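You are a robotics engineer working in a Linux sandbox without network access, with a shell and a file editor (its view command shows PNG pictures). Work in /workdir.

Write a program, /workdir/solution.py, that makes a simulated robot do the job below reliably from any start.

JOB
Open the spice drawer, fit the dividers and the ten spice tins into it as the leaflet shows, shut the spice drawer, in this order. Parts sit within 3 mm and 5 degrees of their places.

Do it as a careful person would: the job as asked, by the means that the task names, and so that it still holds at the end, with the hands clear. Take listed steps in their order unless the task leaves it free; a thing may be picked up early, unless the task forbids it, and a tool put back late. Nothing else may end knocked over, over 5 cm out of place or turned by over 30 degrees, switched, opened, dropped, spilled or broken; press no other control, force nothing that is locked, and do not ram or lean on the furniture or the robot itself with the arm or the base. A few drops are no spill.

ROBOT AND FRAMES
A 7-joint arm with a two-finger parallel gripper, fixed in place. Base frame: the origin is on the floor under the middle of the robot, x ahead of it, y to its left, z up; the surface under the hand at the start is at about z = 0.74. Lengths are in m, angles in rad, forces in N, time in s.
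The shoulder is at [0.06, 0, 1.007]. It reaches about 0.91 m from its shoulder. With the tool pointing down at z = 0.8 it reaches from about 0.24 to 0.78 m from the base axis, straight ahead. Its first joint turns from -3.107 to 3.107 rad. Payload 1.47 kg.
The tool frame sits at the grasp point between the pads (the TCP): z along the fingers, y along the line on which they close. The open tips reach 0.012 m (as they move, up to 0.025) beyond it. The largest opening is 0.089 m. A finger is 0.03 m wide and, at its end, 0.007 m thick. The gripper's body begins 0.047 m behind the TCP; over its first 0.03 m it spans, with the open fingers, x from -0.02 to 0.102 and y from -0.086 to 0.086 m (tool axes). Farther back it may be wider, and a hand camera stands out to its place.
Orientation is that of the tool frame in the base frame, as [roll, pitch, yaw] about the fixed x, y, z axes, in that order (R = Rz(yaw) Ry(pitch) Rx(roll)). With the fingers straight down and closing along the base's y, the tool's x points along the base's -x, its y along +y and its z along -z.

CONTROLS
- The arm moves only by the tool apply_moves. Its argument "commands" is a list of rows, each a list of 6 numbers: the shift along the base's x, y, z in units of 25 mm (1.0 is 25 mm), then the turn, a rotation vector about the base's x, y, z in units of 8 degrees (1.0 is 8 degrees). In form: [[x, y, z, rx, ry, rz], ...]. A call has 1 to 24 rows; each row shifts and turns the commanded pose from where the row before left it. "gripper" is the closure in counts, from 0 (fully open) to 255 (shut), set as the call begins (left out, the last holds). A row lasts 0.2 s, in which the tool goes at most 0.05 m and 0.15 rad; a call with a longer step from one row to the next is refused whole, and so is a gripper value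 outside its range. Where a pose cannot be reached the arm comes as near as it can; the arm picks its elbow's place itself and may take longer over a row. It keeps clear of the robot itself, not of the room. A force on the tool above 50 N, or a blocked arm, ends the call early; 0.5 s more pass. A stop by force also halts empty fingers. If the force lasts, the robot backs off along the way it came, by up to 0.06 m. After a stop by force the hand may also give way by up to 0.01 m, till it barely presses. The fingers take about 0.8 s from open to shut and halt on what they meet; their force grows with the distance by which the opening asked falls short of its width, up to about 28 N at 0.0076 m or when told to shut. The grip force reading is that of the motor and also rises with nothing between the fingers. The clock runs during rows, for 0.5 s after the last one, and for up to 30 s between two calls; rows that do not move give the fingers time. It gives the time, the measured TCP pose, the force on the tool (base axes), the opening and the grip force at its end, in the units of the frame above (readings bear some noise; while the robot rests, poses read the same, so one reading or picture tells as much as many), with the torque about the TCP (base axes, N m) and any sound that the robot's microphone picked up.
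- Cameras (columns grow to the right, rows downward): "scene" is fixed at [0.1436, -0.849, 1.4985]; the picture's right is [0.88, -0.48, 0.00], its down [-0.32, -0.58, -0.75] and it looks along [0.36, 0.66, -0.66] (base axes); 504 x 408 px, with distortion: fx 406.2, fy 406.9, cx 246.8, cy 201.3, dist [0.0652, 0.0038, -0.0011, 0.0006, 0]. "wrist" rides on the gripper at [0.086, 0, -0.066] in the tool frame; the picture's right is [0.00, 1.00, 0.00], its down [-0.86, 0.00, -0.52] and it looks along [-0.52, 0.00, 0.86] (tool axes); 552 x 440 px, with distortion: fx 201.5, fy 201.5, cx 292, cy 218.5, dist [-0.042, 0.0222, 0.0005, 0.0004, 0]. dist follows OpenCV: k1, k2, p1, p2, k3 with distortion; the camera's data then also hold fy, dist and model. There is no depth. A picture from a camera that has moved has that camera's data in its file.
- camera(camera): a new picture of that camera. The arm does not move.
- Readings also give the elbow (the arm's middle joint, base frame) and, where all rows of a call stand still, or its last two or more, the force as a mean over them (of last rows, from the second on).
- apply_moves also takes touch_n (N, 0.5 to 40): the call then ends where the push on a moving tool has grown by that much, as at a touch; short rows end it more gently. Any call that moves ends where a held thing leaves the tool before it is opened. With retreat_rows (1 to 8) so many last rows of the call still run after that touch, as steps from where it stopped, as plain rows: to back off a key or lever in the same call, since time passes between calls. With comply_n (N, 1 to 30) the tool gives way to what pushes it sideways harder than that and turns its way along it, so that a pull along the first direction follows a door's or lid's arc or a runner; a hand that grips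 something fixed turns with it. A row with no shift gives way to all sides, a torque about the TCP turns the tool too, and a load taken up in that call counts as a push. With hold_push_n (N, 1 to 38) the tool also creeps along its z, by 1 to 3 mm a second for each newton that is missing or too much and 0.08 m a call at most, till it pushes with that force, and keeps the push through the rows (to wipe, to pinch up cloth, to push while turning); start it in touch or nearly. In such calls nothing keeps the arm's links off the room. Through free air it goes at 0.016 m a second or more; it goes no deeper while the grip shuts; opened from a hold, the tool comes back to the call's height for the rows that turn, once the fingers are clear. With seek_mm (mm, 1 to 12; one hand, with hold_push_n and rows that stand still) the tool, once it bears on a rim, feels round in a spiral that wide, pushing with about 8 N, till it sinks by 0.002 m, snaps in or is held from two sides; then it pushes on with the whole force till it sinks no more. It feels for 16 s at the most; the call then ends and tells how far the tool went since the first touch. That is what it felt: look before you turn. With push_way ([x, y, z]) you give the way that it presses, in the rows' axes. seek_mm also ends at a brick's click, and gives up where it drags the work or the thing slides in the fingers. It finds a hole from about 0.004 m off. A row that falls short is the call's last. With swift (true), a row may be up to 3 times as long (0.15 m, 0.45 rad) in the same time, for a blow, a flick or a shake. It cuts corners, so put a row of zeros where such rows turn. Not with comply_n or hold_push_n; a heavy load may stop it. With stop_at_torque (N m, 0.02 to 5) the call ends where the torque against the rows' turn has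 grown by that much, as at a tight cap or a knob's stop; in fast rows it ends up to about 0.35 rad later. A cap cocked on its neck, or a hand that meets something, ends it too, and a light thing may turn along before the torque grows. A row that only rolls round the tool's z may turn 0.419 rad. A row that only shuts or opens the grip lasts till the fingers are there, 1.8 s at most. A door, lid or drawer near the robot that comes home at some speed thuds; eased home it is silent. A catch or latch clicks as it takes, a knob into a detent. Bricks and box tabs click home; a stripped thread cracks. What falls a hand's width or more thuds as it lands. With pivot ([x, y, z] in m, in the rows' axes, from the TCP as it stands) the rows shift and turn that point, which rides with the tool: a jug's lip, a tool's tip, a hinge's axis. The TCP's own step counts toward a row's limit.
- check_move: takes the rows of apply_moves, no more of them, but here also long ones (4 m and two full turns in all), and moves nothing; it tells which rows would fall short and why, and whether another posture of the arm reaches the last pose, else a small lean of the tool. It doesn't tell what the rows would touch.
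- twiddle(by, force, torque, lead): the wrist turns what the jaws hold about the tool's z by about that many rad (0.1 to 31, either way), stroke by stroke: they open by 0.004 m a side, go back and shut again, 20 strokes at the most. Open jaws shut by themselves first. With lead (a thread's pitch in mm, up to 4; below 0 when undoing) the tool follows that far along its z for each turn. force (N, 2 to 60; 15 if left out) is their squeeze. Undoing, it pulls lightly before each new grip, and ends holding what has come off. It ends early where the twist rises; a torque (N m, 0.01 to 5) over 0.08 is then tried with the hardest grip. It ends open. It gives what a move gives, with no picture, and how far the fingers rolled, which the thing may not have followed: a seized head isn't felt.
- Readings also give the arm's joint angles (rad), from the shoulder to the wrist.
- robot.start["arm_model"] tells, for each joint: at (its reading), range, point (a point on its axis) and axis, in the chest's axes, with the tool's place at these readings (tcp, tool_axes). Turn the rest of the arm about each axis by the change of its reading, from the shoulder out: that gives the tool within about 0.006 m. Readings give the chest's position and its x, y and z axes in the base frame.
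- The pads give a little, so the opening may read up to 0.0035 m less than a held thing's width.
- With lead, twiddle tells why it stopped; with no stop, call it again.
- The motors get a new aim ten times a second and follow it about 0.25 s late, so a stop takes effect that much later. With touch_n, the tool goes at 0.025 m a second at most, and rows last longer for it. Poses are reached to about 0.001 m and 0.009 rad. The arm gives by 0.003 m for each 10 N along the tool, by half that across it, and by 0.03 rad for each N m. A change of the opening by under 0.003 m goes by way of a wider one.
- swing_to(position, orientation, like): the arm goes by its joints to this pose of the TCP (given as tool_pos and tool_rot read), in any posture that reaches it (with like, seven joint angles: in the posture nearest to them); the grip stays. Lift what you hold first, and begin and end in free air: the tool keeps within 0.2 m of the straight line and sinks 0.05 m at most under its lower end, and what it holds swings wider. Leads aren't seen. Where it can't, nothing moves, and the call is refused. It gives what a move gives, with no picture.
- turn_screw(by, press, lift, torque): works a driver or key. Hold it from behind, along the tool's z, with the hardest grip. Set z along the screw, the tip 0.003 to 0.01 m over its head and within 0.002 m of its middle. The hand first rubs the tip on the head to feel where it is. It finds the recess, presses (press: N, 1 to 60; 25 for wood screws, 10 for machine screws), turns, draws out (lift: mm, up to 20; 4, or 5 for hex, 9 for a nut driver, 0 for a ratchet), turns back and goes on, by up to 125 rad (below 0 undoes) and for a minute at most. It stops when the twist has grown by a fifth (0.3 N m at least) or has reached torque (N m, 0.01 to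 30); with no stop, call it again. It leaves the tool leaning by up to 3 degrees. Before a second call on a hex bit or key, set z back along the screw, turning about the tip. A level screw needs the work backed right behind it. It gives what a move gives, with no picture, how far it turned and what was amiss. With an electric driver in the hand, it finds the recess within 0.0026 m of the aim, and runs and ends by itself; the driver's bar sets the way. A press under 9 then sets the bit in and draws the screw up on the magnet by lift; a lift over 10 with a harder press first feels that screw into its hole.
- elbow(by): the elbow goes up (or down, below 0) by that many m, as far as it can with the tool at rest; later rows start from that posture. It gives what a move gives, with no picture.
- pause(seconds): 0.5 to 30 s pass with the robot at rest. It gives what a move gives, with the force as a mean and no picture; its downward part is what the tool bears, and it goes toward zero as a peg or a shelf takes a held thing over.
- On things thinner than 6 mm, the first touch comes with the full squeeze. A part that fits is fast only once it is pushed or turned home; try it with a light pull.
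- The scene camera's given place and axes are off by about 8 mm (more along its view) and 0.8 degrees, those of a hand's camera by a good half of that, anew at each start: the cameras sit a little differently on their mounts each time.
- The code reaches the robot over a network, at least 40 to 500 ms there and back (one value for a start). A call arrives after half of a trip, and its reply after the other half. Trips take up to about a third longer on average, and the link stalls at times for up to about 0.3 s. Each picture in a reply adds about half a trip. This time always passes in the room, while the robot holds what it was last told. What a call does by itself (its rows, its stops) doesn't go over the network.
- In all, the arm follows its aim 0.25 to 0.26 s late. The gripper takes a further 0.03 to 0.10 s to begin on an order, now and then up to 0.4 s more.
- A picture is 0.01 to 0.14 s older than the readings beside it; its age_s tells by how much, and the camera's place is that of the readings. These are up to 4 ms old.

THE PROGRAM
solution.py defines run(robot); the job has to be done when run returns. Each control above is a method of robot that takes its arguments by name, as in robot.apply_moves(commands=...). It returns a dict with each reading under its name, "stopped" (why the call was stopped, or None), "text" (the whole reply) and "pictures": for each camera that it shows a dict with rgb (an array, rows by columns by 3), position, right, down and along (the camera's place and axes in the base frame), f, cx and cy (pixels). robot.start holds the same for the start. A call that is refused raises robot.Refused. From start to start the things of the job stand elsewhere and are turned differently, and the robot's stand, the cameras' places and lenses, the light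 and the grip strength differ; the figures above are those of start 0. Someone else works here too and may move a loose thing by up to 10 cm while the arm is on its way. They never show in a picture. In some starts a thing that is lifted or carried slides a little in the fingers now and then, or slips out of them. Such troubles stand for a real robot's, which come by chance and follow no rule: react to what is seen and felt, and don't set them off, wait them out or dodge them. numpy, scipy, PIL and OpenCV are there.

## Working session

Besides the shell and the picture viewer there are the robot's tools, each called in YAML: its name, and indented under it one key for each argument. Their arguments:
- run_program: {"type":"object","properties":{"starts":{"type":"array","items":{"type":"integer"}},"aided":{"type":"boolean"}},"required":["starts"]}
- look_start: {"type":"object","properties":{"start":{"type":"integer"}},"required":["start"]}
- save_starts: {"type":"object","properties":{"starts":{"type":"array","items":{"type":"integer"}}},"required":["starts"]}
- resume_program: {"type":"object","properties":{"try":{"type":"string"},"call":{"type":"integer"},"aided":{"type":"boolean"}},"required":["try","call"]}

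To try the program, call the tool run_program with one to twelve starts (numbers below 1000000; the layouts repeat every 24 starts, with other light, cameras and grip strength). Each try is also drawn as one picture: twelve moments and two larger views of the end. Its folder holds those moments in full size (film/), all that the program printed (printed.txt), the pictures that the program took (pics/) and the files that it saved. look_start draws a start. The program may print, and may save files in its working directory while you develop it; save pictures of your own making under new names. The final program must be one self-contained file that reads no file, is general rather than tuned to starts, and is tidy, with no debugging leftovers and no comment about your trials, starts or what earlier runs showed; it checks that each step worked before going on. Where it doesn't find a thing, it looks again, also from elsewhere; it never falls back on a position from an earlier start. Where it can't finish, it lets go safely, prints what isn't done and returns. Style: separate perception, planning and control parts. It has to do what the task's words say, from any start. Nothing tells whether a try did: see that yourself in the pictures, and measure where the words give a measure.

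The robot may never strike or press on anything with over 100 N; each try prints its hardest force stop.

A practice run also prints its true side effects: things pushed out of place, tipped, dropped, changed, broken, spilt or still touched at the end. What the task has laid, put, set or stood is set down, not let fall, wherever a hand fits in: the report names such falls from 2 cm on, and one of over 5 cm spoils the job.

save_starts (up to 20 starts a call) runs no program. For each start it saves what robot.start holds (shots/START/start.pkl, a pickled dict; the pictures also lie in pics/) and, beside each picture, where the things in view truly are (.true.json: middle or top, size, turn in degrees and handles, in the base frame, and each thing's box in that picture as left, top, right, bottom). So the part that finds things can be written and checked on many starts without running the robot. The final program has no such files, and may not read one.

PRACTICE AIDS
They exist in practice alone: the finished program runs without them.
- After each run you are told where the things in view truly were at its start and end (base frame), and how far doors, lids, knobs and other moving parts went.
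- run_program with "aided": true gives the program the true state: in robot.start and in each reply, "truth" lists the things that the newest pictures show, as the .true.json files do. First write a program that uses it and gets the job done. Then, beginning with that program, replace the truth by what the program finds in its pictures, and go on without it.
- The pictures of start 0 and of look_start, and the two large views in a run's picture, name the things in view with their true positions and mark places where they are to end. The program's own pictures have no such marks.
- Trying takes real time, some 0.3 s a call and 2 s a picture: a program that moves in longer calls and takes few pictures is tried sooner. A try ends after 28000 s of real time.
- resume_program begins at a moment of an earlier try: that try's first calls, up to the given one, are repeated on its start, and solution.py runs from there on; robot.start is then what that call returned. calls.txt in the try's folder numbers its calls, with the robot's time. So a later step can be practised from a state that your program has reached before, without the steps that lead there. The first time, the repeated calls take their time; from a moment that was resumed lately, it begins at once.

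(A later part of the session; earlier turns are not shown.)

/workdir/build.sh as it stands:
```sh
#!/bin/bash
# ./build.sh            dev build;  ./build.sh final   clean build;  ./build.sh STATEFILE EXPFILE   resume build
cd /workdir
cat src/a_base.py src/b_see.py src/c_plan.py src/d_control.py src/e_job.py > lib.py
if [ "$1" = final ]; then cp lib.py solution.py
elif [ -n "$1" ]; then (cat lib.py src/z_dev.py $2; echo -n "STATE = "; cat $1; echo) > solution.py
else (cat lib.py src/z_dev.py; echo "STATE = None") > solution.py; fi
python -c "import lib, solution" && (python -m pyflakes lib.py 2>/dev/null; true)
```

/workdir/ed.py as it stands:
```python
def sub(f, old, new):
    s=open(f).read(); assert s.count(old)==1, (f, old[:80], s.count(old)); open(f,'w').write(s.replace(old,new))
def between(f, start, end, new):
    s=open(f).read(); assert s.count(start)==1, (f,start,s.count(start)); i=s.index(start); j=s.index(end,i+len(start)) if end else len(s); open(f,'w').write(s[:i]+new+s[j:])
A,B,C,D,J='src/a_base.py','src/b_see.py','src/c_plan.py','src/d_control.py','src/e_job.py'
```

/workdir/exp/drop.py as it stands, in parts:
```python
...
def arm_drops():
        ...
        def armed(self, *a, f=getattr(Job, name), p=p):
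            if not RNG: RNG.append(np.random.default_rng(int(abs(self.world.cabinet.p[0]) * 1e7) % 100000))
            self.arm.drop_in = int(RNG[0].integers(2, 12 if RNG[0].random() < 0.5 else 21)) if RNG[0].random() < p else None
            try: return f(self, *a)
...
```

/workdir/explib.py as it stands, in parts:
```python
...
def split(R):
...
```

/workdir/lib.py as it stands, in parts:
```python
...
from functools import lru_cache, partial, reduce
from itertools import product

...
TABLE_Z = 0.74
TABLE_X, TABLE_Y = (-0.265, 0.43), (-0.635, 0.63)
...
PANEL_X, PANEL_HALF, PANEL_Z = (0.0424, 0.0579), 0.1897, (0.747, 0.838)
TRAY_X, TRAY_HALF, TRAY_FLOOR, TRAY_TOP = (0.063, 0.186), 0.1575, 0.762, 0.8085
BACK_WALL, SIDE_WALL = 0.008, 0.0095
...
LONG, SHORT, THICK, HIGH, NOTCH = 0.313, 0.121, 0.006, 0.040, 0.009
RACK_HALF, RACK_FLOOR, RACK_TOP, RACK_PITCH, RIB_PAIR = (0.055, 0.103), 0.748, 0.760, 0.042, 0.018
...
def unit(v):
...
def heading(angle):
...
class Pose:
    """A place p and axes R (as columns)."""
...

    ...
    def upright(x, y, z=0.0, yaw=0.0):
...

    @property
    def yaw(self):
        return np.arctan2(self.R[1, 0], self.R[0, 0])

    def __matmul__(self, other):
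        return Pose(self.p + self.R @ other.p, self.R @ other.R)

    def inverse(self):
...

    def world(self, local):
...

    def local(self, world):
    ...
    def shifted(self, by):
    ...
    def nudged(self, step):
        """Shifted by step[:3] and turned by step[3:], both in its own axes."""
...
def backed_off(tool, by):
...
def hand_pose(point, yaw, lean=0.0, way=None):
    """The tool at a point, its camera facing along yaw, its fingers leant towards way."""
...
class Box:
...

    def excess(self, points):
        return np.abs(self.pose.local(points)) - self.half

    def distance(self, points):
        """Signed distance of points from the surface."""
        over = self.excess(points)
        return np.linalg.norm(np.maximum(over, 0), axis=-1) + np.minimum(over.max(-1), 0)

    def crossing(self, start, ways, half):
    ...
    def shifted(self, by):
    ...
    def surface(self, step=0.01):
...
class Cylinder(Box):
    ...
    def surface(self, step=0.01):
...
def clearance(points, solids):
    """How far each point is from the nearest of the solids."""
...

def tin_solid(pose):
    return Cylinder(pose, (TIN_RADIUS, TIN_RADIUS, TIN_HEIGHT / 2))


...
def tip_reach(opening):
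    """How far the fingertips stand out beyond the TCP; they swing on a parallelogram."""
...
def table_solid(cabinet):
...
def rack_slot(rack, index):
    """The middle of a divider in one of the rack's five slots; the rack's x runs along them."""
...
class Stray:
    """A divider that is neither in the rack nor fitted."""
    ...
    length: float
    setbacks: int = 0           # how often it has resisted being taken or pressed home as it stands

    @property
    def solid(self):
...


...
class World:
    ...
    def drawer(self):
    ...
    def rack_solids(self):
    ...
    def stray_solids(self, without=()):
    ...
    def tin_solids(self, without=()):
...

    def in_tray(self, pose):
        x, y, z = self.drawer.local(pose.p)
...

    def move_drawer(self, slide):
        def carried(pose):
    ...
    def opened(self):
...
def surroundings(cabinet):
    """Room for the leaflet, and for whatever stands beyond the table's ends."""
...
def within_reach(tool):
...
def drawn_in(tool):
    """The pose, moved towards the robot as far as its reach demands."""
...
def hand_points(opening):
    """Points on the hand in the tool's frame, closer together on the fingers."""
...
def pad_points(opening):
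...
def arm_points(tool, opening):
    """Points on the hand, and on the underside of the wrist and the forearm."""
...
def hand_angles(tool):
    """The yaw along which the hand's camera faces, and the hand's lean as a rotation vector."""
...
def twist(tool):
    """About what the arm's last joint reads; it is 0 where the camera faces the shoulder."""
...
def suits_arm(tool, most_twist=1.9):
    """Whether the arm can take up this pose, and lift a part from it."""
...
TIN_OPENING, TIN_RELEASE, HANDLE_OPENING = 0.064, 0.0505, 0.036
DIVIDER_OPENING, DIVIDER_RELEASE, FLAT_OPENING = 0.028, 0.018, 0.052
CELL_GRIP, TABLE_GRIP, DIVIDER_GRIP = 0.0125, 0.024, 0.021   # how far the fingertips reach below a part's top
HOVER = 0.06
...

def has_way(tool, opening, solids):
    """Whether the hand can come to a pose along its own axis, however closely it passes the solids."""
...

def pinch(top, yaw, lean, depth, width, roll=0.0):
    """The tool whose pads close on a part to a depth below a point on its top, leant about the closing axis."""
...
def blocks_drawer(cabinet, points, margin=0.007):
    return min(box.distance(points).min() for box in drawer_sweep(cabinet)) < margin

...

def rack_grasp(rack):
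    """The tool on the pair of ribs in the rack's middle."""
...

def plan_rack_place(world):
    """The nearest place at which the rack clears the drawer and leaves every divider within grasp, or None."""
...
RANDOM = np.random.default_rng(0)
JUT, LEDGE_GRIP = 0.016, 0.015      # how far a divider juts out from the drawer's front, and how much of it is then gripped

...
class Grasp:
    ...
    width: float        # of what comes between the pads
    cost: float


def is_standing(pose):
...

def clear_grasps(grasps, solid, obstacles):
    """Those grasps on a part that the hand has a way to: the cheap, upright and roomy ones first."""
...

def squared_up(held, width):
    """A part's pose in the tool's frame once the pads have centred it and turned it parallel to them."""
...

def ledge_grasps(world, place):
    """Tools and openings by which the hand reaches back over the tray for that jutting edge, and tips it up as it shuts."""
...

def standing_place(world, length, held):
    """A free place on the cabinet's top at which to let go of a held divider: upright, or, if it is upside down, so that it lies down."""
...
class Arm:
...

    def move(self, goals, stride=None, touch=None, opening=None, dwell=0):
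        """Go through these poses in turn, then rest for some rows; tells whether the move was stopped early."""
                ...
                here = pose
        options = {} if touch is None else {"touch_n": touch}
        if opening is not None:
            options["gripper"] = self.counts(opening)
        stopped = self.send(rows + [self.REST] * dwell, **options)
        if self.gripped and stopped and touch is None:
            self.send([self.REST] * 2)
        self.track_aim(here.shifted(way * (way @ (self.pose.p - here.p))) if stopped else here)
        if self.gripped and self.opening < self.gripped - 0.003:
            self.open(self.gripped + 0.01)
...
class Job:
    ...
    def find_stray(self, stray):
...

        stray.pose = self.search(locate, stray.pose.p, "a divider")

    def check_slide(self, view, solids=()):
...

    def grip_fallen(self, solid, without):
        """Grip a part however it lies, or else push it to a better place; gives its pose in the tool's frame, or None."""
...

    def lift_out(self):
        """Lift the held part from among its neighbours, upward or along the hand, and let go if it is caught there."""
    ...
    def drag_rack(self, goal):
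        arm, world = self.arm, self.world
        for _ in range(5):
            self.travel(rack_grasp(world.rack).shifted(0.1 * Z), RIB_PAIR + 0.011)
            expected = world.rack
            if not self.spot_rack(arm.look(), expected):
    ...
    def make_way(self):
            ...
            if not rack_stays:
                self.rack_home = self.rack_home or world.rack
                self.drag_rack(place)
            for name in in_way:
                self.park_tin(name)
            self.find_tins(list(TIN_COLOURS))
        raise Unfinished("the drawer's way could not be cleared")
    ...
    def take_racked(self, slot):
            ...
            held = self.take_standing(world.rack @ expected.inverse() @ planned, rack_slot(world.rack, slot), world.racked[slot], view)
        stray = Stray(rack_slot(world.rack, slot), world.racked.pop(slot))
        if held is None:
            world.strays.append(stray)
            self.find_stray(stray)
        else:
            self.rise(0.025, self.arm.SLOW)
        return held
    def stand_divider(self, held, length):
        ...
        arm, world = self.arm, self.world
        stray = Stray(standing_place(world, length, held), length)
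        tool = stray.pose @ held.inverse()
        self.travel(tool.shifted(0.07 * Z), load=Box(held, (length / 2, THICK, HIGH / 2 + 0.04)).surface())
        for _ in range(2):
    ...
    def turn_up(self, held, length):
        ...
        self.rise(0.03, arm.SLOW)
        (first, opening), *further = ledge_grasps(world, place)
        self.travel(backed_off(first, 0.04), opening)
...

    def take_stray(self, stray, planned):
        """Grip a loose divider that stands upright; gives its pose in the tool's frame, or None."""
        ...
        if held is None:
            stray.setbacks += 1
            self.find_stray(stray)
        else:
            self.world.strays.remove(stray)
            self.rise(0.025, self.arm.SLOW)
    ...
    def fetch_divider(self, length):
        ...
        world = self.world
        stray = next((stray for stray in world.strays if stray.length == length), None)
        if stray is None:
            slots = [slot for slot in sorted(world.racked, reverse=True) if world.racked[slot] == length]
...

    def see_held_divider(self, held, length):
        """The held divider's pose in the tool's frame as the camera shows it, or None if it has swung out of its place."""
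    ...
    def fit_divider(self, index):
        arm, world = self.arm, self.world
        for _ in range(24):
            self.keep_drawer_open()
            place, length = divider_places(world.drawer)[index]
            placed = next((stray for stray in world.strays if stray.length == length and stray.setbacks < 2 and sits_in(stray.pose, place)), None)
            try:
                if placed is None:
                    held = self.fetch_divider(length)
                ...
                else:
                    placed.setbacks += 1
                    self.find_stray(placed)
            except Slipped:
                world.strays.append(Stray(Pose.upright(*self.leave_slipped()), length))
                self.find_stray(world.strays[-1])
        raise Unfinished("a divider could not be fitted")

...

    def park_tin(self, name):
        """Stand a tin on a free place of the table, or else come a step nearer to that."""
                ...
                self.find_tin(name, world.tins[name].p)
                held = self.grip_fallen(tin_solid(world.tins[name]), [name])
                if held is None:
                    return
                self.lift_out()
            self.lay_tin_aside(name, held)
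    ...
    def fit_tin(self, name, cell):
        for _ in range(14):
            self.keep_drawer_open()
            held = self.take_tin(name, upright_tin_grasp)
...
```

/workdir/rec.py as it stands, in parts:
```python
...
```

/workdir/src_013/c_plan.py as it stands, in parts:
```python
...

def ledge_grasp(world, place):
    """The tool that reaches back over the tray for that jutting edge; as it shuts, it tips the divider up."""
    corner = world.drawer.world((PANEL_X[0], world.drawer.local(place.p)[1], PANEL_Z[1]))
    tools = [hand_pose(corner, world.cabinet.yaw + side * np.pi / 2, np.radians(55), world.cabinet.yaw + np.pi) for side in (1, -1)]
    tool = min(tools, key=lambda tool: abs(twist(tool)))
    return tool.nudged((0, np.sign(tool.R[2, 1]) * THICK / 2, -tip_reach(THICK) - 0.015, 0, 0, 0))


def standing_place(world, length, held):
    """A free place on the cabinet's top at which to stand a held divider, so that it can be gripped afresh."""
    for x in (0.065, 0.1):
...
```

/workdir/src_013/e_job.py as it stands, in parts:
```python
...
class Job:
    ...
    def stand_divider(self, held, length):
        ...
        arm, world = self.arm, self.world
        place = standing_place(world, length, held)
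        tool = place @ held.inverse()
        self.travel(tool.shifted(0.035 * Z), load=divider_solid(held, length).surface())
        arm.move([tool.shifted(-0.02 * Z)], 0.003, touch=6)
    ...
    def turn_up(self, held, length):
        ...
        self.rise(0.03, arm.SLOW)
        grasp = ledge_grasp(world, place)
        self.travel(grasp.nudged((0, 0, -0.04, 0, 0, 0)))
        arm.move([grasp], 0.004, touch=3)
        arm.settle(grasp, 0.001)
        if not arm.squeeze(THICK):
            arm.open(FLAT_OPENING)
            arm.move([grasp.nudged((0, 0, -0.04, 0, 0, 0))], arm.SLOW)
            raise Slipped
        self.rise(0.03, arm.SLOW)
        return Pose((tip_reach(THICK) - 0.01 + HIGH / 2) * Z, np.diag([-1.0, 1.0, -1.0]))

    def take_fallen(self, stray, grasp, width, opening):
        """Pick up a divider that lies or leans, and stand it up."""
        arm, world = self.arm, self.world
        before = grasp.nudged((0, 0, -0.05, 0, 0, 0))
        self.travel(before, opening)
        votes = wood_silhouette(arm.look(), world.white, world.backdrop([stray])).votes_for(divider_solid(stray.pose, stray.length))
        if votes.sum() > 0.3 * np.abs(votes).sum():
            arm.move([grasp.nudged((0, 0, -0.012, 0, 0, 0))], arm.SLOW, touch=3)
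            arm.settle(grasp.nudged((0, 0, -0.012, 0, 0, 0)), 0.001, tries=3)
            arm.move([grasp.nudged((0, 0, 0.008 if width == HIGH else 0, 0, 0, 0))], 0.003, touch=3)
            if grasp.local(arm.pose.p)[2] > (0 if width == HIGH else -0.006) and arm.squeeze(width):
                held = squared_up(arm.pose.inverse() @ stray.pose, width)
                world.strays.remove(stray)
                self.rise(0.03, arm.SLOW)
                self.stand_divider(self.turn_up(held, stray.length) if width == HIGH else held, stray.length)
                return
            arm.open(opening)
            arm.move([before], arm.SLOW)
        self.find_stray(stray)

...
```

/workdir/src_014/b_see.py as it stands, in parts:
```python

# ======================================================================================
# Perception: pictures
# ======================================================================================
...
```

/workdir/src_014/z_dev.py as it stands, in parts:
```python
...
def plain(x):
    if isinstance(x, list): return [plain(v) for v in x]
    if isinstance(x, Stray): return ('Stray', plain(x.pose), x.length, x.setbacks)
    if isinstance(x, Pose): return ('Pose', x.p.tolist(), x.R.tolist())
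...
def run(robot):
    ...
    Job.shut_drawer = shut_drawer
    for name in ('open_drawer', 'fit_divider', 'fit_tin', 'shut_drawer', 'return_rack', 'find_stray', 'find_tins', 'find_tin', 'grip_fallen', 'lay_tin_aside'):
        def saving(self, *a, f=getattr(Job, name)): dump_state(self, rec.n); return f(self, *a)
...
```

```bash
cd /workdir && cat > e20.py <<'EOF'
from ed import *
# ---- planning ----
sub(C,'''    setbacks: int = 0           # how often it has resisted being taken or pressed home as it stands
''','''    setbacks: int = 0           # how often it has resisted being taken or pressed home
    stale: bool = False         # whether it may have moved since it was seen
''')
between(C,'def has_way(','def pinch(','''def keeps_off(points, solids, room):
    return all(solid.distance(points).min() > room for solid in solids)


def has_way(tool, opening, solids, room=0.001):
    """Whether the hand can come to a pose along its own axis, however closely it passes the solids."""
    return suits_arm(tool, 2.5) and within_reach(backed_off(tool, HOVER)) and all(
        keeps_off(arm_points(backed_off(tool, by), opening), solids, least) for by, least in ((0, room), (HOVER, 0.005), (0.012, room), (0.03, room)))


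''')
between(C,'def plan_rack_place(','''# ======================================================================================
# Planning: parts that have fallen''','''def rack_places(world, clear_of=()):
    """Free places for the rack beside the open drawer, the nearest first, each with the allowance for missing it."""
    moves = product(np.arange(-8, 9) / 100, np.arange(-6, 15) / 100, np.radians([0, 12, -12, 24, -24]))
    shape = world.rack.local(np.vstack([solid.surface(0.012) for solid in world.rack_solids()]))
    staying = surroundings(world.cabinet) + world.tin_solids()
    for x, y, yaw in sorted(moves, key=lambda move: np.hypot(*move[:2]) + 0.1 * abs(move[2])):
        place, slack = world.rack @ Pose.upright(x, y, 0, yaw), 0.006 if any((x, y, yaw)) else 0.0
        points = place.world(shape)
        on_table = world.cabinet.local(points[points[:, 2] < RACK_FLOOR])[:, 0].min() > TABLE_X[0] + 0.01
        if (keeps_off(points, clear_of, 0.04) and not blocks_drawer(world.cabinet, points, 0.005 + 1.5 * slack)
                and (not slack or on_table and keeps_off(points, staying, 0.01))):
            yield place, slack


def plan_rack_place(world):
    """The nearest place at which the rack clears the drawer and leaves every divider within grasp, or None."""
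    for place, slack in rack_places(world):
        if all(racked_grasp(replace(world.opened(), rack=place @ Pose.upright(0, np.sign(slot - 2) * slack), tins={}), slot)
               for slot in (4, 0, 3, 1)):
            return place
    return None


def plan_rack_retreat(world, stray):
    """A place for the rack that gives room to a divider on the table close beside it, or None."""
    points = stray.solid.surface(0.005)
    if points[:, 2].min() > TABLE_Z + 0.004 or keeps_off(points, world.rack_solids(), 0.02):
        return None
    if not keeps_off(arm_points(rack_grasp(world.rack), RIB_PAIR + 0.011), world.stray_solids(), 0.003):
        return None
    return next((place for place, _ in rack_places(world, [stray.solid]) if suits_arm(rack_grasp(place))), None)


''')
sub(C,'JUT, LEDGE_GRIP = 0.016, 0.015 ','JUT, LEDGE_GRIP = 0.016, 0.016 ')
sub(C,'''    cost: float
''','''    cost: float
    press: float = None     # the force with which shut fingertips bear on a part that they drag
''')
between(C,'def clear_grasps(','def squared_up(','''def clear_grasps(grasps, solid, obstacles, chance=0.0):
    """Those grasps on a part that the hand has a way to and room to shut in: but for some chance, the cheap, upright and roomy ones first."""
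    grasps = [grasp for grasp in grasps if grasp.tool.R[2, 2] < -0.55]
    if not grasps:
        return
    obstacles = sorted(obstacles, key=lambda other: other.distance(solid.pose.p))
    near = [solid] + [other for other in obstacles if other.distance(solid.pose.p) < solid.half.max() + 0.06]
    rooms = clearance(np.array([grasp.tool.world(pad_points(grasp.opening)) for grasp in grasps]), near).min(1)
    costs = [grasp.cost + 2 * grasp.tool.R[2, 2] + 0.1 * abs(twist(grasp.tool)) + chance * RANDOM.random() for grasp in grasps]
    for k in np.argsort(costs - 250 * np.minimum(rooms, 0.006)):
        tool, opening, width = grasps[k].tool, grasps[k].opening, grasps[k].width
        if rooms[k] > 0.001 and keeps_off(tool.world(hand_points(width)), obstacles, 0.0) and has_way(tool, opening, [solid, *obstacles]):
            yield grasps[k]


def plan_grasp(solid, obstacles, setbacks=0):
    """A good grasp on a divider or tin however it lies, or None; the more setbacks there were, the more it is varied."""
    grasps = (grasps_on_tin if isinstance(solid, Cylinder) else grasps_on_divider)(solid)
    return next(clear_grasps(grasps, solid, obstacles, 2.0 * setbacks), None)


def pushes_on(solid, way):
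    """Poses of the shut fingertips just behind a part, from which they can push it along a level way."""
    points, across = solid.surface(0.005), np.cross(Z, way)
    behind = points[(solid.distance(points - 0.004 * way) > 0.002) & (solid.distance(points - 0.003 * Z) < 0.001)]
    for aside, lean in variations(1, 0.6, count=800 if len(behind) else 0):
        point, quarters = RANDOM.choice(behind), RANDOM.integers(4)
        deep, wide = np.roll((0.015, 0.007), quarters)
        tips = point - (deep + 0.005) * way + aside * (wide - 0.002) * across - 0.004 * Z
        tool = hand_pose(tips, np.arctan2(way[1], way[0]) + quarters * np.pi / 2, lean, RANDOM.integers(4) * np.pi / 4 + solid.pose.yaw)
        yield Grasp(backed_off(tool, tip_reach(0)), 0.0, 0.0, 20 * abs((point - solid.pose.p) @ across) + 15 * (point[2] - TABLE_Z) + 0.3 * abs(aside))


def drags_on(solid):
    """Poses of the shut fingertips just over a divider that lies flat, from which they can bear on it and drag it."""
    flat = not isinstance(solid, Cylinder) and abs(solid.pose.R[2, 1]) > 0.97
    for along, aside, lean in variations(0.04, 0.01, 0.4, count=200 if flat else 0):
        tips = solid.pose.world((along, 0, aside)) + (THICK + 0.015 * abs(lean)) * Z
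        tool = hand_pose(tips, solid.pose.yaw + RANDOM.integers(4) * np.pi / 2, lean, solid.pose.yaw + RANDOM.integers(2) * np.pi / 2)
        yield Grasp(backed_off(tool, tip_reach(0)), 0.0, 0.0, 2 + 20 * abs(along), press=4.0)


def plan_push(solid, obstacles):
    """A start and a stroke for shifting a cramped part, if possible unhindered and to where it can be gripped; both None if there is none."""
    points, longest = solid.surface(0.005), solid.pose.R[:, solid.half.argmax()]
    obstacles = sorted(obstacles, key=lambda other: other.distance(solid.pose.p))

    def hindered(stroke):
        swept = points + np.linspace(0, 1, 12)[:, None, None] * stroke
        return any(other.distance(swept).min() < min(other.distance(points).min(), 0) - 0.002 for other in obstacles)

    pushes = []
    for length, quarters in product((0.025, 0.05), (0, 2, 1, 3)):
        way = heading(np.arctan2(longest[1], longest[0]) + quarters * np.pi / 2)
        start = next((push for push in clear_grasps([*pushes_on(solid, way), *drags_on(solid)], solid, obstacles) if all(
            has_way(push.tool.shifted(gone * way), 0.0, obstacles, 0.0025) for gone in np.arange(length + 0.005, -0.006, -0.01))), None)
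        if start is not None:
            free = not hindered(length * way)
            if free and plan_grasp(solid.shifted(length * way), obstacles):
                return start, (length + 0.005) * way
            pushes.append((free + RANDOM.random(), (start, (length + 0.005) * way)))
    return max(pushes, default=(0, (None, None)), key=lambda pair: pair[0])[1]


''')
between(C,'def ledge_grasps(','def standing_place(','''def ledge_grasp(world, place):
    """The tool that reaches back over the tray for that jutting edge; its lower finger lifts the edge a little before the pads pinch it."""
    corner = world.drawer.world((PANEL_X[0], world.drawer.local(place.p)[1], PANEL_Z[1]))
    tools = [hand_pose(corner, world.cabinet.yaw + side * np.pi / 2, np.radians(55), world.cabinet.yaw + np.pi) for side in (1, -1)]
    tool, lifted, pinching = min(tools, key=lambda tool: abs(twist(tool))), np.radians(8), 0.013
    edge = (np.ptp(PANEL_X) + JUT) * world.drawer.R @ (np.cos(lifted), 0, np.sin(lifted))
    return tool.shifted(edge).nudged((0, np.sign(tool.R[2, 1]) * pinching / 2, LEDGE_GRIP - tip_reach(pinching), 0, 0, 0))


''')
sub(C,'''    def move_drawer(self, slide):''','''    def blocks_tray(self, stray):
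        """Whether a loose divider is in or over the tray."""
        x, y, z = self.drawer.local(stray.solid.surface()).T
        return np.any((PANEL_X[0] < x) & (x < TRAY_X[1] + BACK_WALL) & (abs(y) < TRAY_HALF + SIDE_WALL) & (z > TRAY_FLOOR))

    def move_drawer(self, slide):''')
sub(C,'DIVIDER_OPENING, DIVIDER_RELEASE, FLAT_OPENING = 0.028, 0.018, 0.052','DIVIDER_OPENING, DIVIDER_RELEASE, FLAT_OPENING, LEDGE_OPENING = 0.028, 0.018, 0.052, 0.032')
# ---- control ----
sub(D,'def move(self, goals, stride=None, touch=None, opening=None, dwell=0):','def move(self, goals, stride=None, touch=None, opening=None, dwell=0, press=None):')
sub(D,'''        options = {} if touch is None else {"touch_n": touch}
        if opening is not None:
            options["gripper"] = self.counts(opening)
        stopped = self.send(rows + [self.REST] * dwell, **options)
''','''        options = {"touch_n": touch, "hold_push_n": press, "gripper": None if opening is None else self.counts(opening)}
        stopped = self.send(rows + [self.REST] * dwell, **{name: value for name, value in options.items() if value is not None})
''')
sub(D,'''        self.track_aim(here.shifted(way * (way @ (self.pose.p - here.p))) if stopped else here)
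''','''        self.track_aim(self.pose if press else here.shifted(way * (way @ (self.pose.p - here.p))) if stopped else here)
''')
# ---- job ----
sub(J,'''        stray.pose = self.search(locate, stray.pose.p, "a divider")
''','''        stray.pose, stray.stale = self.search(locate, stray.pose.p, "a divider"), False
''')
between(J,'    def grip_fallen(','    def lift_out(','''    def grip_fallen(self, solid, grasp):
        """Grip a part however it lies; gives its pose in the tool's frame, or None."""
        arm = self.arm
        if self.reach_in(grasp):
            if arm.squeeze(grasp.width):
                return squared_up(arm.pose.inverse() @ solid.pose, grasp.width)
            arm.open(grasp.opening)
        arm.move([drawn_in(backed_off(arm.aim, HOVER))], arm.SLOW)
        return None

    def shift_fallen(self, solid, obstacles):
        """Push or drag a part that lies where it cannot be gripped."""
        arm, (start, stroke) = self.arm, plan_push(solid, obstacles)
        if start is None:
            return
        there = self.reach_in(start)
        if there and start.press:
            arm.move([arm.aim], dwell=6, press=start.press)
            arm.move([arm.aim.shifted(stroke)], 0.004, press=start.press)
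        elif there:
            arm.move([start.tool.shifted(stroke)], 0.003, touch=6)
            arm.move([arm.aim.shifted(-0.005 * unit(stroke))])
        arm.move([drawn_in(backed_off(arm.aim, HOVER))], arm.SLOW)

''')
between(J,'        (first, opening), *further = ledge_grasps(world, place)','    def take_stray(','''        grasp = ledge_grasp(world, place)
        self.travel(backed_off(grasp, 0.04), LEDGE_OPENING)
        if not arm.move([grasp], 0.004, touch=3):
            arm.settle(grasp, 0.001)
            arm.move([grasp], opening=0.0, dwell=3)
            self.rise(0.03, arm.SLOW)
            if arm.squeeze(THICK):
                return Pose((tip_reach(THICK) - LEDGE_GRIP + HIGH / 2) * Z, np.diag([-1.0, 1.0, -1.0]))
        arm.move([backed_off(arm.aim, 0.04)], arm.SLOW)
        raise Slipped

    def right_divider(self, stray, grasp):
        """Pick up a divider however it lies and stand it up, or else come a step nearer to that."""
        held = self.grip_fallen(stray.solid, grasp)
        if held is None:
            stray.setbacks, stray.stale = stray.setbacks + 1, True
            return
        self.world.strays.remove(stray)
        self.lift_out()
        self.stand_divider(self.turn_up(held, stray.length) if grasp.width == HIGH else held, stray.length)

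    def free_divider(self, stray):
        """Give a cramped divider room: move the rack away from it, or else it from its neighbours."""
        place = plan_rack_retreat(self.world, stray)
        if place is None:
            self.shift_fallen(stray.solid, self.world.solids([stray]))
        else:
            self.drag_rack(place)

''')
sub(J,'''            stray.setbacks += 1
            self.find_stray(stray)
        else:
            self.world.strays.remove(stray)''','''            stray.setbacks, stray.stale = stray.setbacks + 1, True
        else:
            self.world.strays.remove(stray)''')
between(J,'''        stray = next((stray for stray in world.strays if stray.length == length), None)
        if stray is None:''','    def see_held_divider(','''        strays = [stray for stray in world.strays if stray.length == length]
        for stray in sorted(strays, key=lambda stray: not world.blocks_tray(stray)):
            planned = stray_grasp(world, stray)
            if planned is not None:
                return self.take_stray(stray, planned)
            grasp = plan_grasp(stray.solid, world.solids([stray]), stray.setbacks)
            if grasp is not None:
                return self.right_divider(stray, grasp)
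            stray.stale = True
            if world.blocks_tray(stray):
                return self.free_divider(stray)
        slots = [slot for slot in sorted(world.racked, reverse=True) if world.racked[slot] == length]
        free = [slot for slot in slots if racked_grasp(world, slot)]
        return self.free_divider(strays[0]) if strays and not free else self.take_racked((free or slots)[0])

''')
sub(C,'def rack_grasp(rack):','''def stray_grasp(world, stray):
    """The usual grasp on a loose divider, if that stands upright and has not resisted it."""
    if is_standing(stray.pose) and stray.setbacks < 2:
        return divider_grasp(Pose.upright(*stray.pose.p, stray.pose.yaw), stray.length, world.obstacles([stray]))
    return None


def rack_grasp(rack):''')
sub(C,'''    def in_tray(self, pose):''','''    def solids(self, without=()):
        return self.obstacles(without) + [table_solid(self.cabinet)]

    def in_tray(self, pose):''')
sub(J,'''        if held is None:
            world.strays.append(stray)
            self.find_stray(stray)
        else:
            self.rise(0.025, self.arm.SLOW)''','''        if held is None:
            world.strays.append(stray)
        else:
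            self.rise(0.025, self.arm.SLOW)''')
sub(J,'stray = Stray(rack_slot(world.rack, slot), world.racked.pop(slot))','stray = Stray(rack_slot(world.rack, slot), world.racked.pop(slot), stale=True)')
sub(J,'''        stray = Stray(standing_place(world, length, held), length)
        tool = stray.pose @ held.inverse()
''','''        place = standing_place(world, length, held)
        tool = place @ held.inverse()
''')
sub(J,'''        world.strays.append(stray)
        if not is_standing(stray.pose):
            self.find_stray(stray)
''','''        world.strays.append(Stray(place, length, stale=not is_standing(place)))
''')
sub(J,'''        for _ in range(24):
            self.keep_drawer_open()
''','''        for _ in range(24):
            for stray in world.strays:
                if stray.stale:
                    self.find_stray(stray)
            self.keep_drawer_open()
''')
sub(J,'''                    placed.setbacks += 1
                    self.find_stray(placed)
            except Slipped:
                world.strays.append(Stray(Pose.upright(*self.leave_slipped()), length))
                self.find_stray(world.strays[-1])
''','''                    placed.setbacks, placed.stale = placed.setbacks + 1, True
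            except Slipped:
                world.strays.append(Stray(Pose.upright(*self.leave_slipped()), length, stale=True))
''')
sub(J,'''                held = self.grip_fallen(tin_solid(world.tins[name]), [name])
                if held is None:
                    return
''','''                solid, others = tin_solid(world.tins[name]), world.solids([name])
                grasp = plan_grasp(solid, others, setbacks)
                held = self.shift_fallen(solid, others) if grasp is None else self.grip_fallen(solid, grasp)
                if held is None:
                    return self.find_tin(name, solid.pose.p)
''')
sub(J,'def park_tin(self, name):','def park_tin(self, name, setbacks=0):')
sub(J,'''        for _ in range(14):
            self.keep_drawer_open()''','''        for attempt in range(14):
            self.keep_drawer_open()''')
sub(J,'''                    self.park_tin(name)
                elif not self.place_tin''','''                    self.park_tin(name, attempt // 3)
                elif not self.place_tin''')
sub(J,'''                self.rack_home = self.rack_home or world.rack
                self.drag_rack(place)''','''                self.drag_rack(place)''')
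sub(J,'''        arm, world = self.arm, self.world
        for _ in range(5):
            self.travel(rack_grasp''','''        arm, world = self.arm, self.world
        self.rack_home = self.rack_home or world.rack
        for _ in range(5):
            self.travel(rack_grasp''')
EOF
python e20.py && sed -i "s/if isinstance(x, Stray): return ('Stray', plain(x.pose), x.length, x.setbacks)/if isinstance(x, Stray): return ('Stray', plain(x.pose), x.length, x.setbacks, x.stale)/; s/'grip_fallen', 'lay_tin_aside')/'grip_fallen', 'lay_tin_aside', 'free_divider')/" src/z_dev.py && ./build.sh && grep -n "def circle" -A8 src/b_see.py; grep -n "def lines" -A10 src/b_see.py
```

```text
144:def circle(radius, count=48):
145-    angles = np.arange(count) * 2 * np.pi / count
146-    return radius * np.column_stack([np.cos(angles), np.sin(angles), 0 * angles]), angles
147-
148-
149-def disc(radius):
150-    return np.vstack([circle(radius * share, count)[0] for share, count in ((0.35, 8), (0.7, 16), (1, 24))])
151-
152-
157:def lines(segments, step):
158-    """Points along segments, each with its segment's direction."""
159-    points, tangents = [], []
160-    for start, end in np.asarray(segments, float):
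161-        count = max(2, int(np.linalg.norm(end - start) / step + 0.01))
162-        points.append(start + np.outer((np.arange(count) + 0.5) / count, end - start))
163-        tangents.append(np.tile(unit(end - start), (count, 1)))
164-    return np.vstack(points), np.vstack(tangents)
165-
166-
167-def find_edges(view, pixels, normals, reach):
```

```bash
cd /workdir && cat > t72.py <<'EOF'
from st import *
import glob
cases=[('014_start20',247),('014_start9',272),('014_start18',165),('014_start13',203),('014_start23',323),('014_start4',297)]
for run in ('014_start6','014_start8','014_start13'):
    L=[l.strip() for l in open(f'runs/{run}/dev.txt')]
    ns=[int(l.split('#')[-1]) for l in L if l.startswith('> grip_fallen')]
    cases.append((run,ns[0] if run=='014_start13' else ns[-1]))
def g(x,solid): return x and f"w{x.width*1e3:.0f} o{x.opening*1e3:.0f} in part {solid.pose.local(x.tool.p)*1e3} lean {np.degrees(hand_angles(x.tool)[1])} press {x.press}"
for run,n in cases:
    s=state(run,n); w=s['w']; stray=w.strays[-1]
    print(run,n,stray.length,w.drawer.local(stray.pose.p)*1e3,'rack',w.rack.local(stray.pose.p)*1e3,stray.pose.R[2],w.racked,'blocks',w.blocks_tray(stray))
    t=time.time(); x=plan_grasp(stray.solid,w.solids([stray])); print('   grasp',g(x,stray.solid),'%.1f'%(time.time()-t))
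    if x is None:
        print('   free',[k for k in w.racked if racked_grasp(w,k)])
        if stray.length==SHORT: w.racked={}
        t=time.time(); p=plan_rack_retreat(w,stray); print('   retreat',p and (w.rack.local(p.p)*1e3,np.degrees(p.yaw-w.rack.yaw)),'%.1f'%(time.time()-t))
        if p: w.rack=p
        t=time.time(); x,st=plan_push(stray.solid,w.solids([stray])); print('   push',g(x,stray.solid),None if st is None else st@w.drawer.R*1e3,'%.1f'%(time.time()-t))
EOF
timeout 550 python t72.py
```

```text
014_start20 247 0.121 [141.86 208.39 757.01] rack [  -1.2  -101.92  757.01] [ 0.01  0.73 -0.68] {} blocks False
   grasp None 6.0
   free []
   retreat (array([-0., 60.,  0.]), np.float64(0.0)) 0.1
   push w0 o0 in part [ 76.76  14.47 -36.2 ] lean [-10.47   8.97   0.  ] press None [-29.92  -2.25   0.  ] 11.2
014_start9 272 0.121 [121.4  190.2  749.64] rack [  -1.82 -122.37  749.64] [-0.04  0.94 -0.34] {0: 0.121, 1: 0.121, 2: 0.121} blocks False
   grasp None 4.6
   free [0, 1, 2]
   retreat (array([-50.,  50.,   0.]), np.float64(0.0)) 0.2
   push w0 o0 in part [-76.88  17.65 -26.64] lean [ -1.03 -11.95   0.  ] press None [29.89 -2.59  0.  ] 59.6
014_start18 165 0.313 [ 20.88  19.64 806.49] rack [ -19.93 -305.96  806.49] [-0.  1.  0.] {0: 0.121, 1: 0.121, 2: 0.121, 3: 0.121} blocks False
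   grasp None 3.6
   free [0, 1, 2, 3]
   retreat None 0.0
   push w0 o0 in part [ 8.5  34.09  3.58] lean [20.5  -0.11  0.  ] press 4.0 [-30.     0.18   0.  ] 91.2
014_start13 203 0.313 [ 34.5  -35.74 796.05] rack [ -67.83 -346.4   796.05] [-0.17  0.49  0.86] {0: 0.121, 1: 0.121, 2: 0.121, 3: 0.121} blocks True
   grasp None 4.7
   free [0, 1, 2, 3]
   retreat None 0.0
   push w0 o0 in part [-186.41   10.18   -3.06] lean [16.99 -0.2   0.  ] press None [ 0.39 30.    0.  ] 63.8
014_start23 323 0.121 [  7.58  75.14 755.84] rack [-121.99 -221.46  755.84] [-0.73 -0.31  0.61] {0: 0.121} blocks False
   grasp None 3.9
   free [0]
   retreat None 0.0
   push w0 o0 in part [-59.88 -19.08  45.84] lean [ 6.32 -0.74  0.  ] press None [ 3.55 29.79  0.  ] 11.8
014_start4 297 0.121 [ 29.76 -79.04 788.82] rack [  40.97 -395.24  788.82] [ 0.66 -0.35  0.66] {0: 0.121} blocks False
   grasp None 3.3
   free [0]
   retreat None 0.0
   push w0 o0 in part [ 94.83  -0.22 -16.46] lean [23.6 -0.1  0. ] press None [ 0.16 30.    0.  ] 35.8
014_start6 444 0.121 [174.19 329.5  762.28] rack [  5.84 -56.95 762.28] [-0. -1. -0.] {0: 0.121} blocks False
   grasp None 2.4
   free []
   retreat None 0.0
   push w0 o0 in part [ -0.   -33.38   2.58] lean [ 6.58 13.61 -0.  ] press 4.0 [-28.33  -9.87   0.  ] 15.5
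014_start8 447 0.121 [118.01 335.95 760.04] rack [  5.06  25.23 760.04] [-0. -1.  0.] {0: 0.121, 1: 0.121, 2: 0.121} blocks False
   grasp None 2.4
   free [0, 1, 2]
   retreat None 0.0
   push w0 o0 in part [ -0.   -34.12   8.6 ] lean [20.75  0.59 -0.  ] press 4.0 [-29.99  -0.81   0.  ] 77.0
014_start13 120 0.313 [124.84 371.92 762.01] rack [  3.57  64.98 762.01] [-0. -1. -0.] {0: 0.121, 1: 0.121, 2: 0.121, 3: 0.121} blocks False
   grasp w40 o56 in part [ 87.71 -24.89   0.  ] lean [ 0. -0.  0.] press None 4.0
```

```bash
cd /workdir && cat > t73.py <<'EOF'
from st import *
import cProfile,pstats
s=state('014_start8',447); w=s['w']; stray=w.strays[-1]; w.racked={0:SHORT,1:SHORT,2:SHORT}
pr=cProfile.Profile(); pr.enable(); x,st=plan_push(stray.solid,w.solids([stray])); pr.disable()
pstats.Stats(pr).sort_stats('cumtime').print_stats(14)
print(len(hand_points(0.0)),len(w.solids()))
EOF
timeout 550 python t73.py | cut -c1-150
```

```text
         5568485 function calls (5550884 primitive calls) in 147.188 seconds

   Ordered by: cumulative time
   List reduced from 165 to 14 due to restriction <14>

   ncalls  tottime  percall  cumtime  percall filename:lineno(function)
        1    0.006    0.006  147.352  147.352 /workdir/lib.py:1542(plan_push)
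        4    0.003    0.001  146.628   36.657 {built-in method builtins.next}
      766    0.201    0.000  142.631    0.186 /workdir/lib.py:1500(clear_grasps)
        4    0.019    0.005  139.929   34.982 /workdir/lib.py:1554(<genexpr>)
18995/2994    0.235    0.000  137.504    0.046 {built-in method builtins.all}
     5262    0.061    0.000  131.030    0.025 /workdir/lib.py:1257(keeps_off)
   136973    1.017    0.000  130.764    0.001 /workdir/lib.py:1258(<genexpr>)
   132129   11.088    0.000  130.610    0.001 /workdir/lib.py:153(distance)
     1889    0.033    0.000  106.967    0.057 /workdir/lib.py:1261(has_way)
     5328    0.083    0.000  104.647    0.020 /workdir/lib.py:1263(<genexpr>)
   439598   73.772    0.000   73.772    0.000 {method 'reduce' of 'numpy.ufunc' objects}
   132249    0.456    0.000   50.058    0.000 {method 'max' of 'numpy.ndarray' objects}


4058 31
```

```bash
cd /workdir && cat > e21.py <<'EOF'
from ed import *
sub(A,'''        over = self.excess(points)
        return np.linalg.norm(np.maximum(over, 0), axis=-1) + np.minimum(over.max(-1), 0)
''','''        over = np.moveaxis(self.excess(points), -1, 0)
        return np.sqrt(sum(np.maximum(over, 0) ** 2)) + np.minimum(reduce(np.maximum, over), 0)
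''')
sub(A,'''    def excess(self, points):
        return np.abs(self.pose.local(points)) - self.half
''','''    @property
    def top(self):
        return self.pose.p[2] + np.abs(self.pose.R[2]) @ self.half

    def excess(self, points):
        return np.abs(self.pose.local(points)) - self.half
''')
sub(C,'''def keeps_off(points, solids, room):
    return all(solid.distance(points).min() > room for solid in solids)


''','')
sub(A,'''def tin_solid(pose):''','''def keeps_off(points, solids, room):
    """Whether all points are at least this far from all solids."""
    return all(np.all(solid.distance(points[points[:, 2] <= solid.top + room]) > room) for solid in solids)


def tin_solid(pose):''')
sub(C,'''        start = next((push for push in clear_grasps([*pushes_on(solid, way), *drags_on(solid)], solid, obstacles) if all(
            has_way(push.tool.shifted(gone * way), 0.0, obstacles, 0.0025) for gone in np.arange(length + 0.005, -0.006, -0.01))), None)
''','''        starts = islice(clear_grasps([*pushes_on(solid, way), *drags_on(solid)], solid, obstacles), 200)
        start = next((push for push in starts if all(has_way(push.tool.shifted(gone * way), 0.0, obstacles, 0.0025)
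                                                     for gone in np.arange(length + 0.005, -0.006, -0.01))), None)
''')
sub(A,'from itertools import product','from itertools import islice, product')
sub(C,'''    return min(box.distance(points).min() for box in drawer_sweep(cabinet)) < margin''','''    return not keeps_off(points, drawer_sweep(cabinet), margin)''')
EOF
python e21.py && ./build.sh && timeout 550 python t72.py | grep -E "push|grasp" | cut -c1-150
```

```text
   grasp None 4.3
   push w0 o0 in part [ 76.76  14.47 -36.2 ] lean [-10.47   8.97   0.  ] press None [-29.92  -2.25   0.  ] 6.8
   grasp None 3.5
   push w0 o0 in part [-76.88  17.65 -26.64] lean [ -1.03 -11.95   0.  ] press None [29.89 -2.59  0.  ] 20.1
   grasp None 2.6
   push w0 o0 in part [ 7.45 33.77  4.54] lean [17.89 -0.09  0.  ] press 4.0 [-30.     0.18   0.  ] 24.0
   grasp None 4.1
   push w0 o0 in part [-186.66   18.2    -9.4 ] lean [ 18.34 -18.78   0.  ] press None [ 0.72 55.    0.  ] 30.6
   grasp None 4.6
   push None None 8.2
   grasp None 3.2
   push w0 o0 in part [ 94.68   2.63 -16.18] lean [22.77 -0.1   0.  ] press None [ 0.29 55.    0.  ] 16.3
   grasp None 2.2
   push w0 o0 in part [ -0.   -34.06  12.62] lean [ 8.81 18.24 -0.  ] press 4.0 [-28.33  -9.87   0.  ] 8.2
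   grasp None 2.2
   push w0 o0 in part [-62.37 -23.12 -40.  ] lean [ 0.17 -6.04  0.  ] press None [  0.81 -29.99   0.  ] 29.2
   grasp w40 o56 in part [ 86.71 -24.89   0.  ] lean [ 0. -0.  0.] press None 3.6
```

```bash
cd /workdir && cat > e22.py <<'EOF'
from ed import *
sub(C,'''        starts = islice(clear_grasps([*pushes_on(solid, way), *drags_on(solid)], solid, obstacles), 200)
''','''        starts = (start for kind in (pushes_on(solid, way), drags_on(solid)) for start in islice(clear_grasps(kind, solid, obstacles), 100))
''')
sub(C,'0.0, 0.0, 2 + 20 * abs(along), press=4.0)','0.0, 0.0, 20 * abs(along), press=4.0)')
EOF
python e22.py && cat >> src/z_dev.py <<'EOF'
LIMIT = [None]
def limit_time():
    search = Job.search
    def limited(self, *a):
        if LIMIT[0] and time.process_time() > LIMIT[0]: raise Unfinished('dev time limit')
        return search(self, *a)
    Job.search = limited
    for name in ('fit_divider', 'fit_tin'):
        def timed(self, *a, f=getattr(Job, name)): LIMIT[0] = time.process_time() + 240; return f(self, *a)
        setattr(Job, name, timed)
limit_time()
EOF
sed -e 's/^P_DIVIDER, P_TIN = .*/P_DIVIDER, P_TIN = 1.0, 0.0/' -e 's/int(RNG\[0\].integers(2, 12 if RNG\[0\].random() < 0.5 else 21))/int(RNG[0].integers(3, 12))/' exp/drop.py > exp/dropdiv.py && cat >> exp/dropdiv.py <<'EOF'
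Job.fit_tins = lambda self: None
Job.return_rack = lambda self: None
Job.slide_drawer_ = Job.slide_drawer
Job.shut_drawer = lambda self: None
EOF
cat none.txt; ./build.sh none.txt exp/dropdiv.py && rm -rf src_015 && cp -r src src_015
```

```text
None
```

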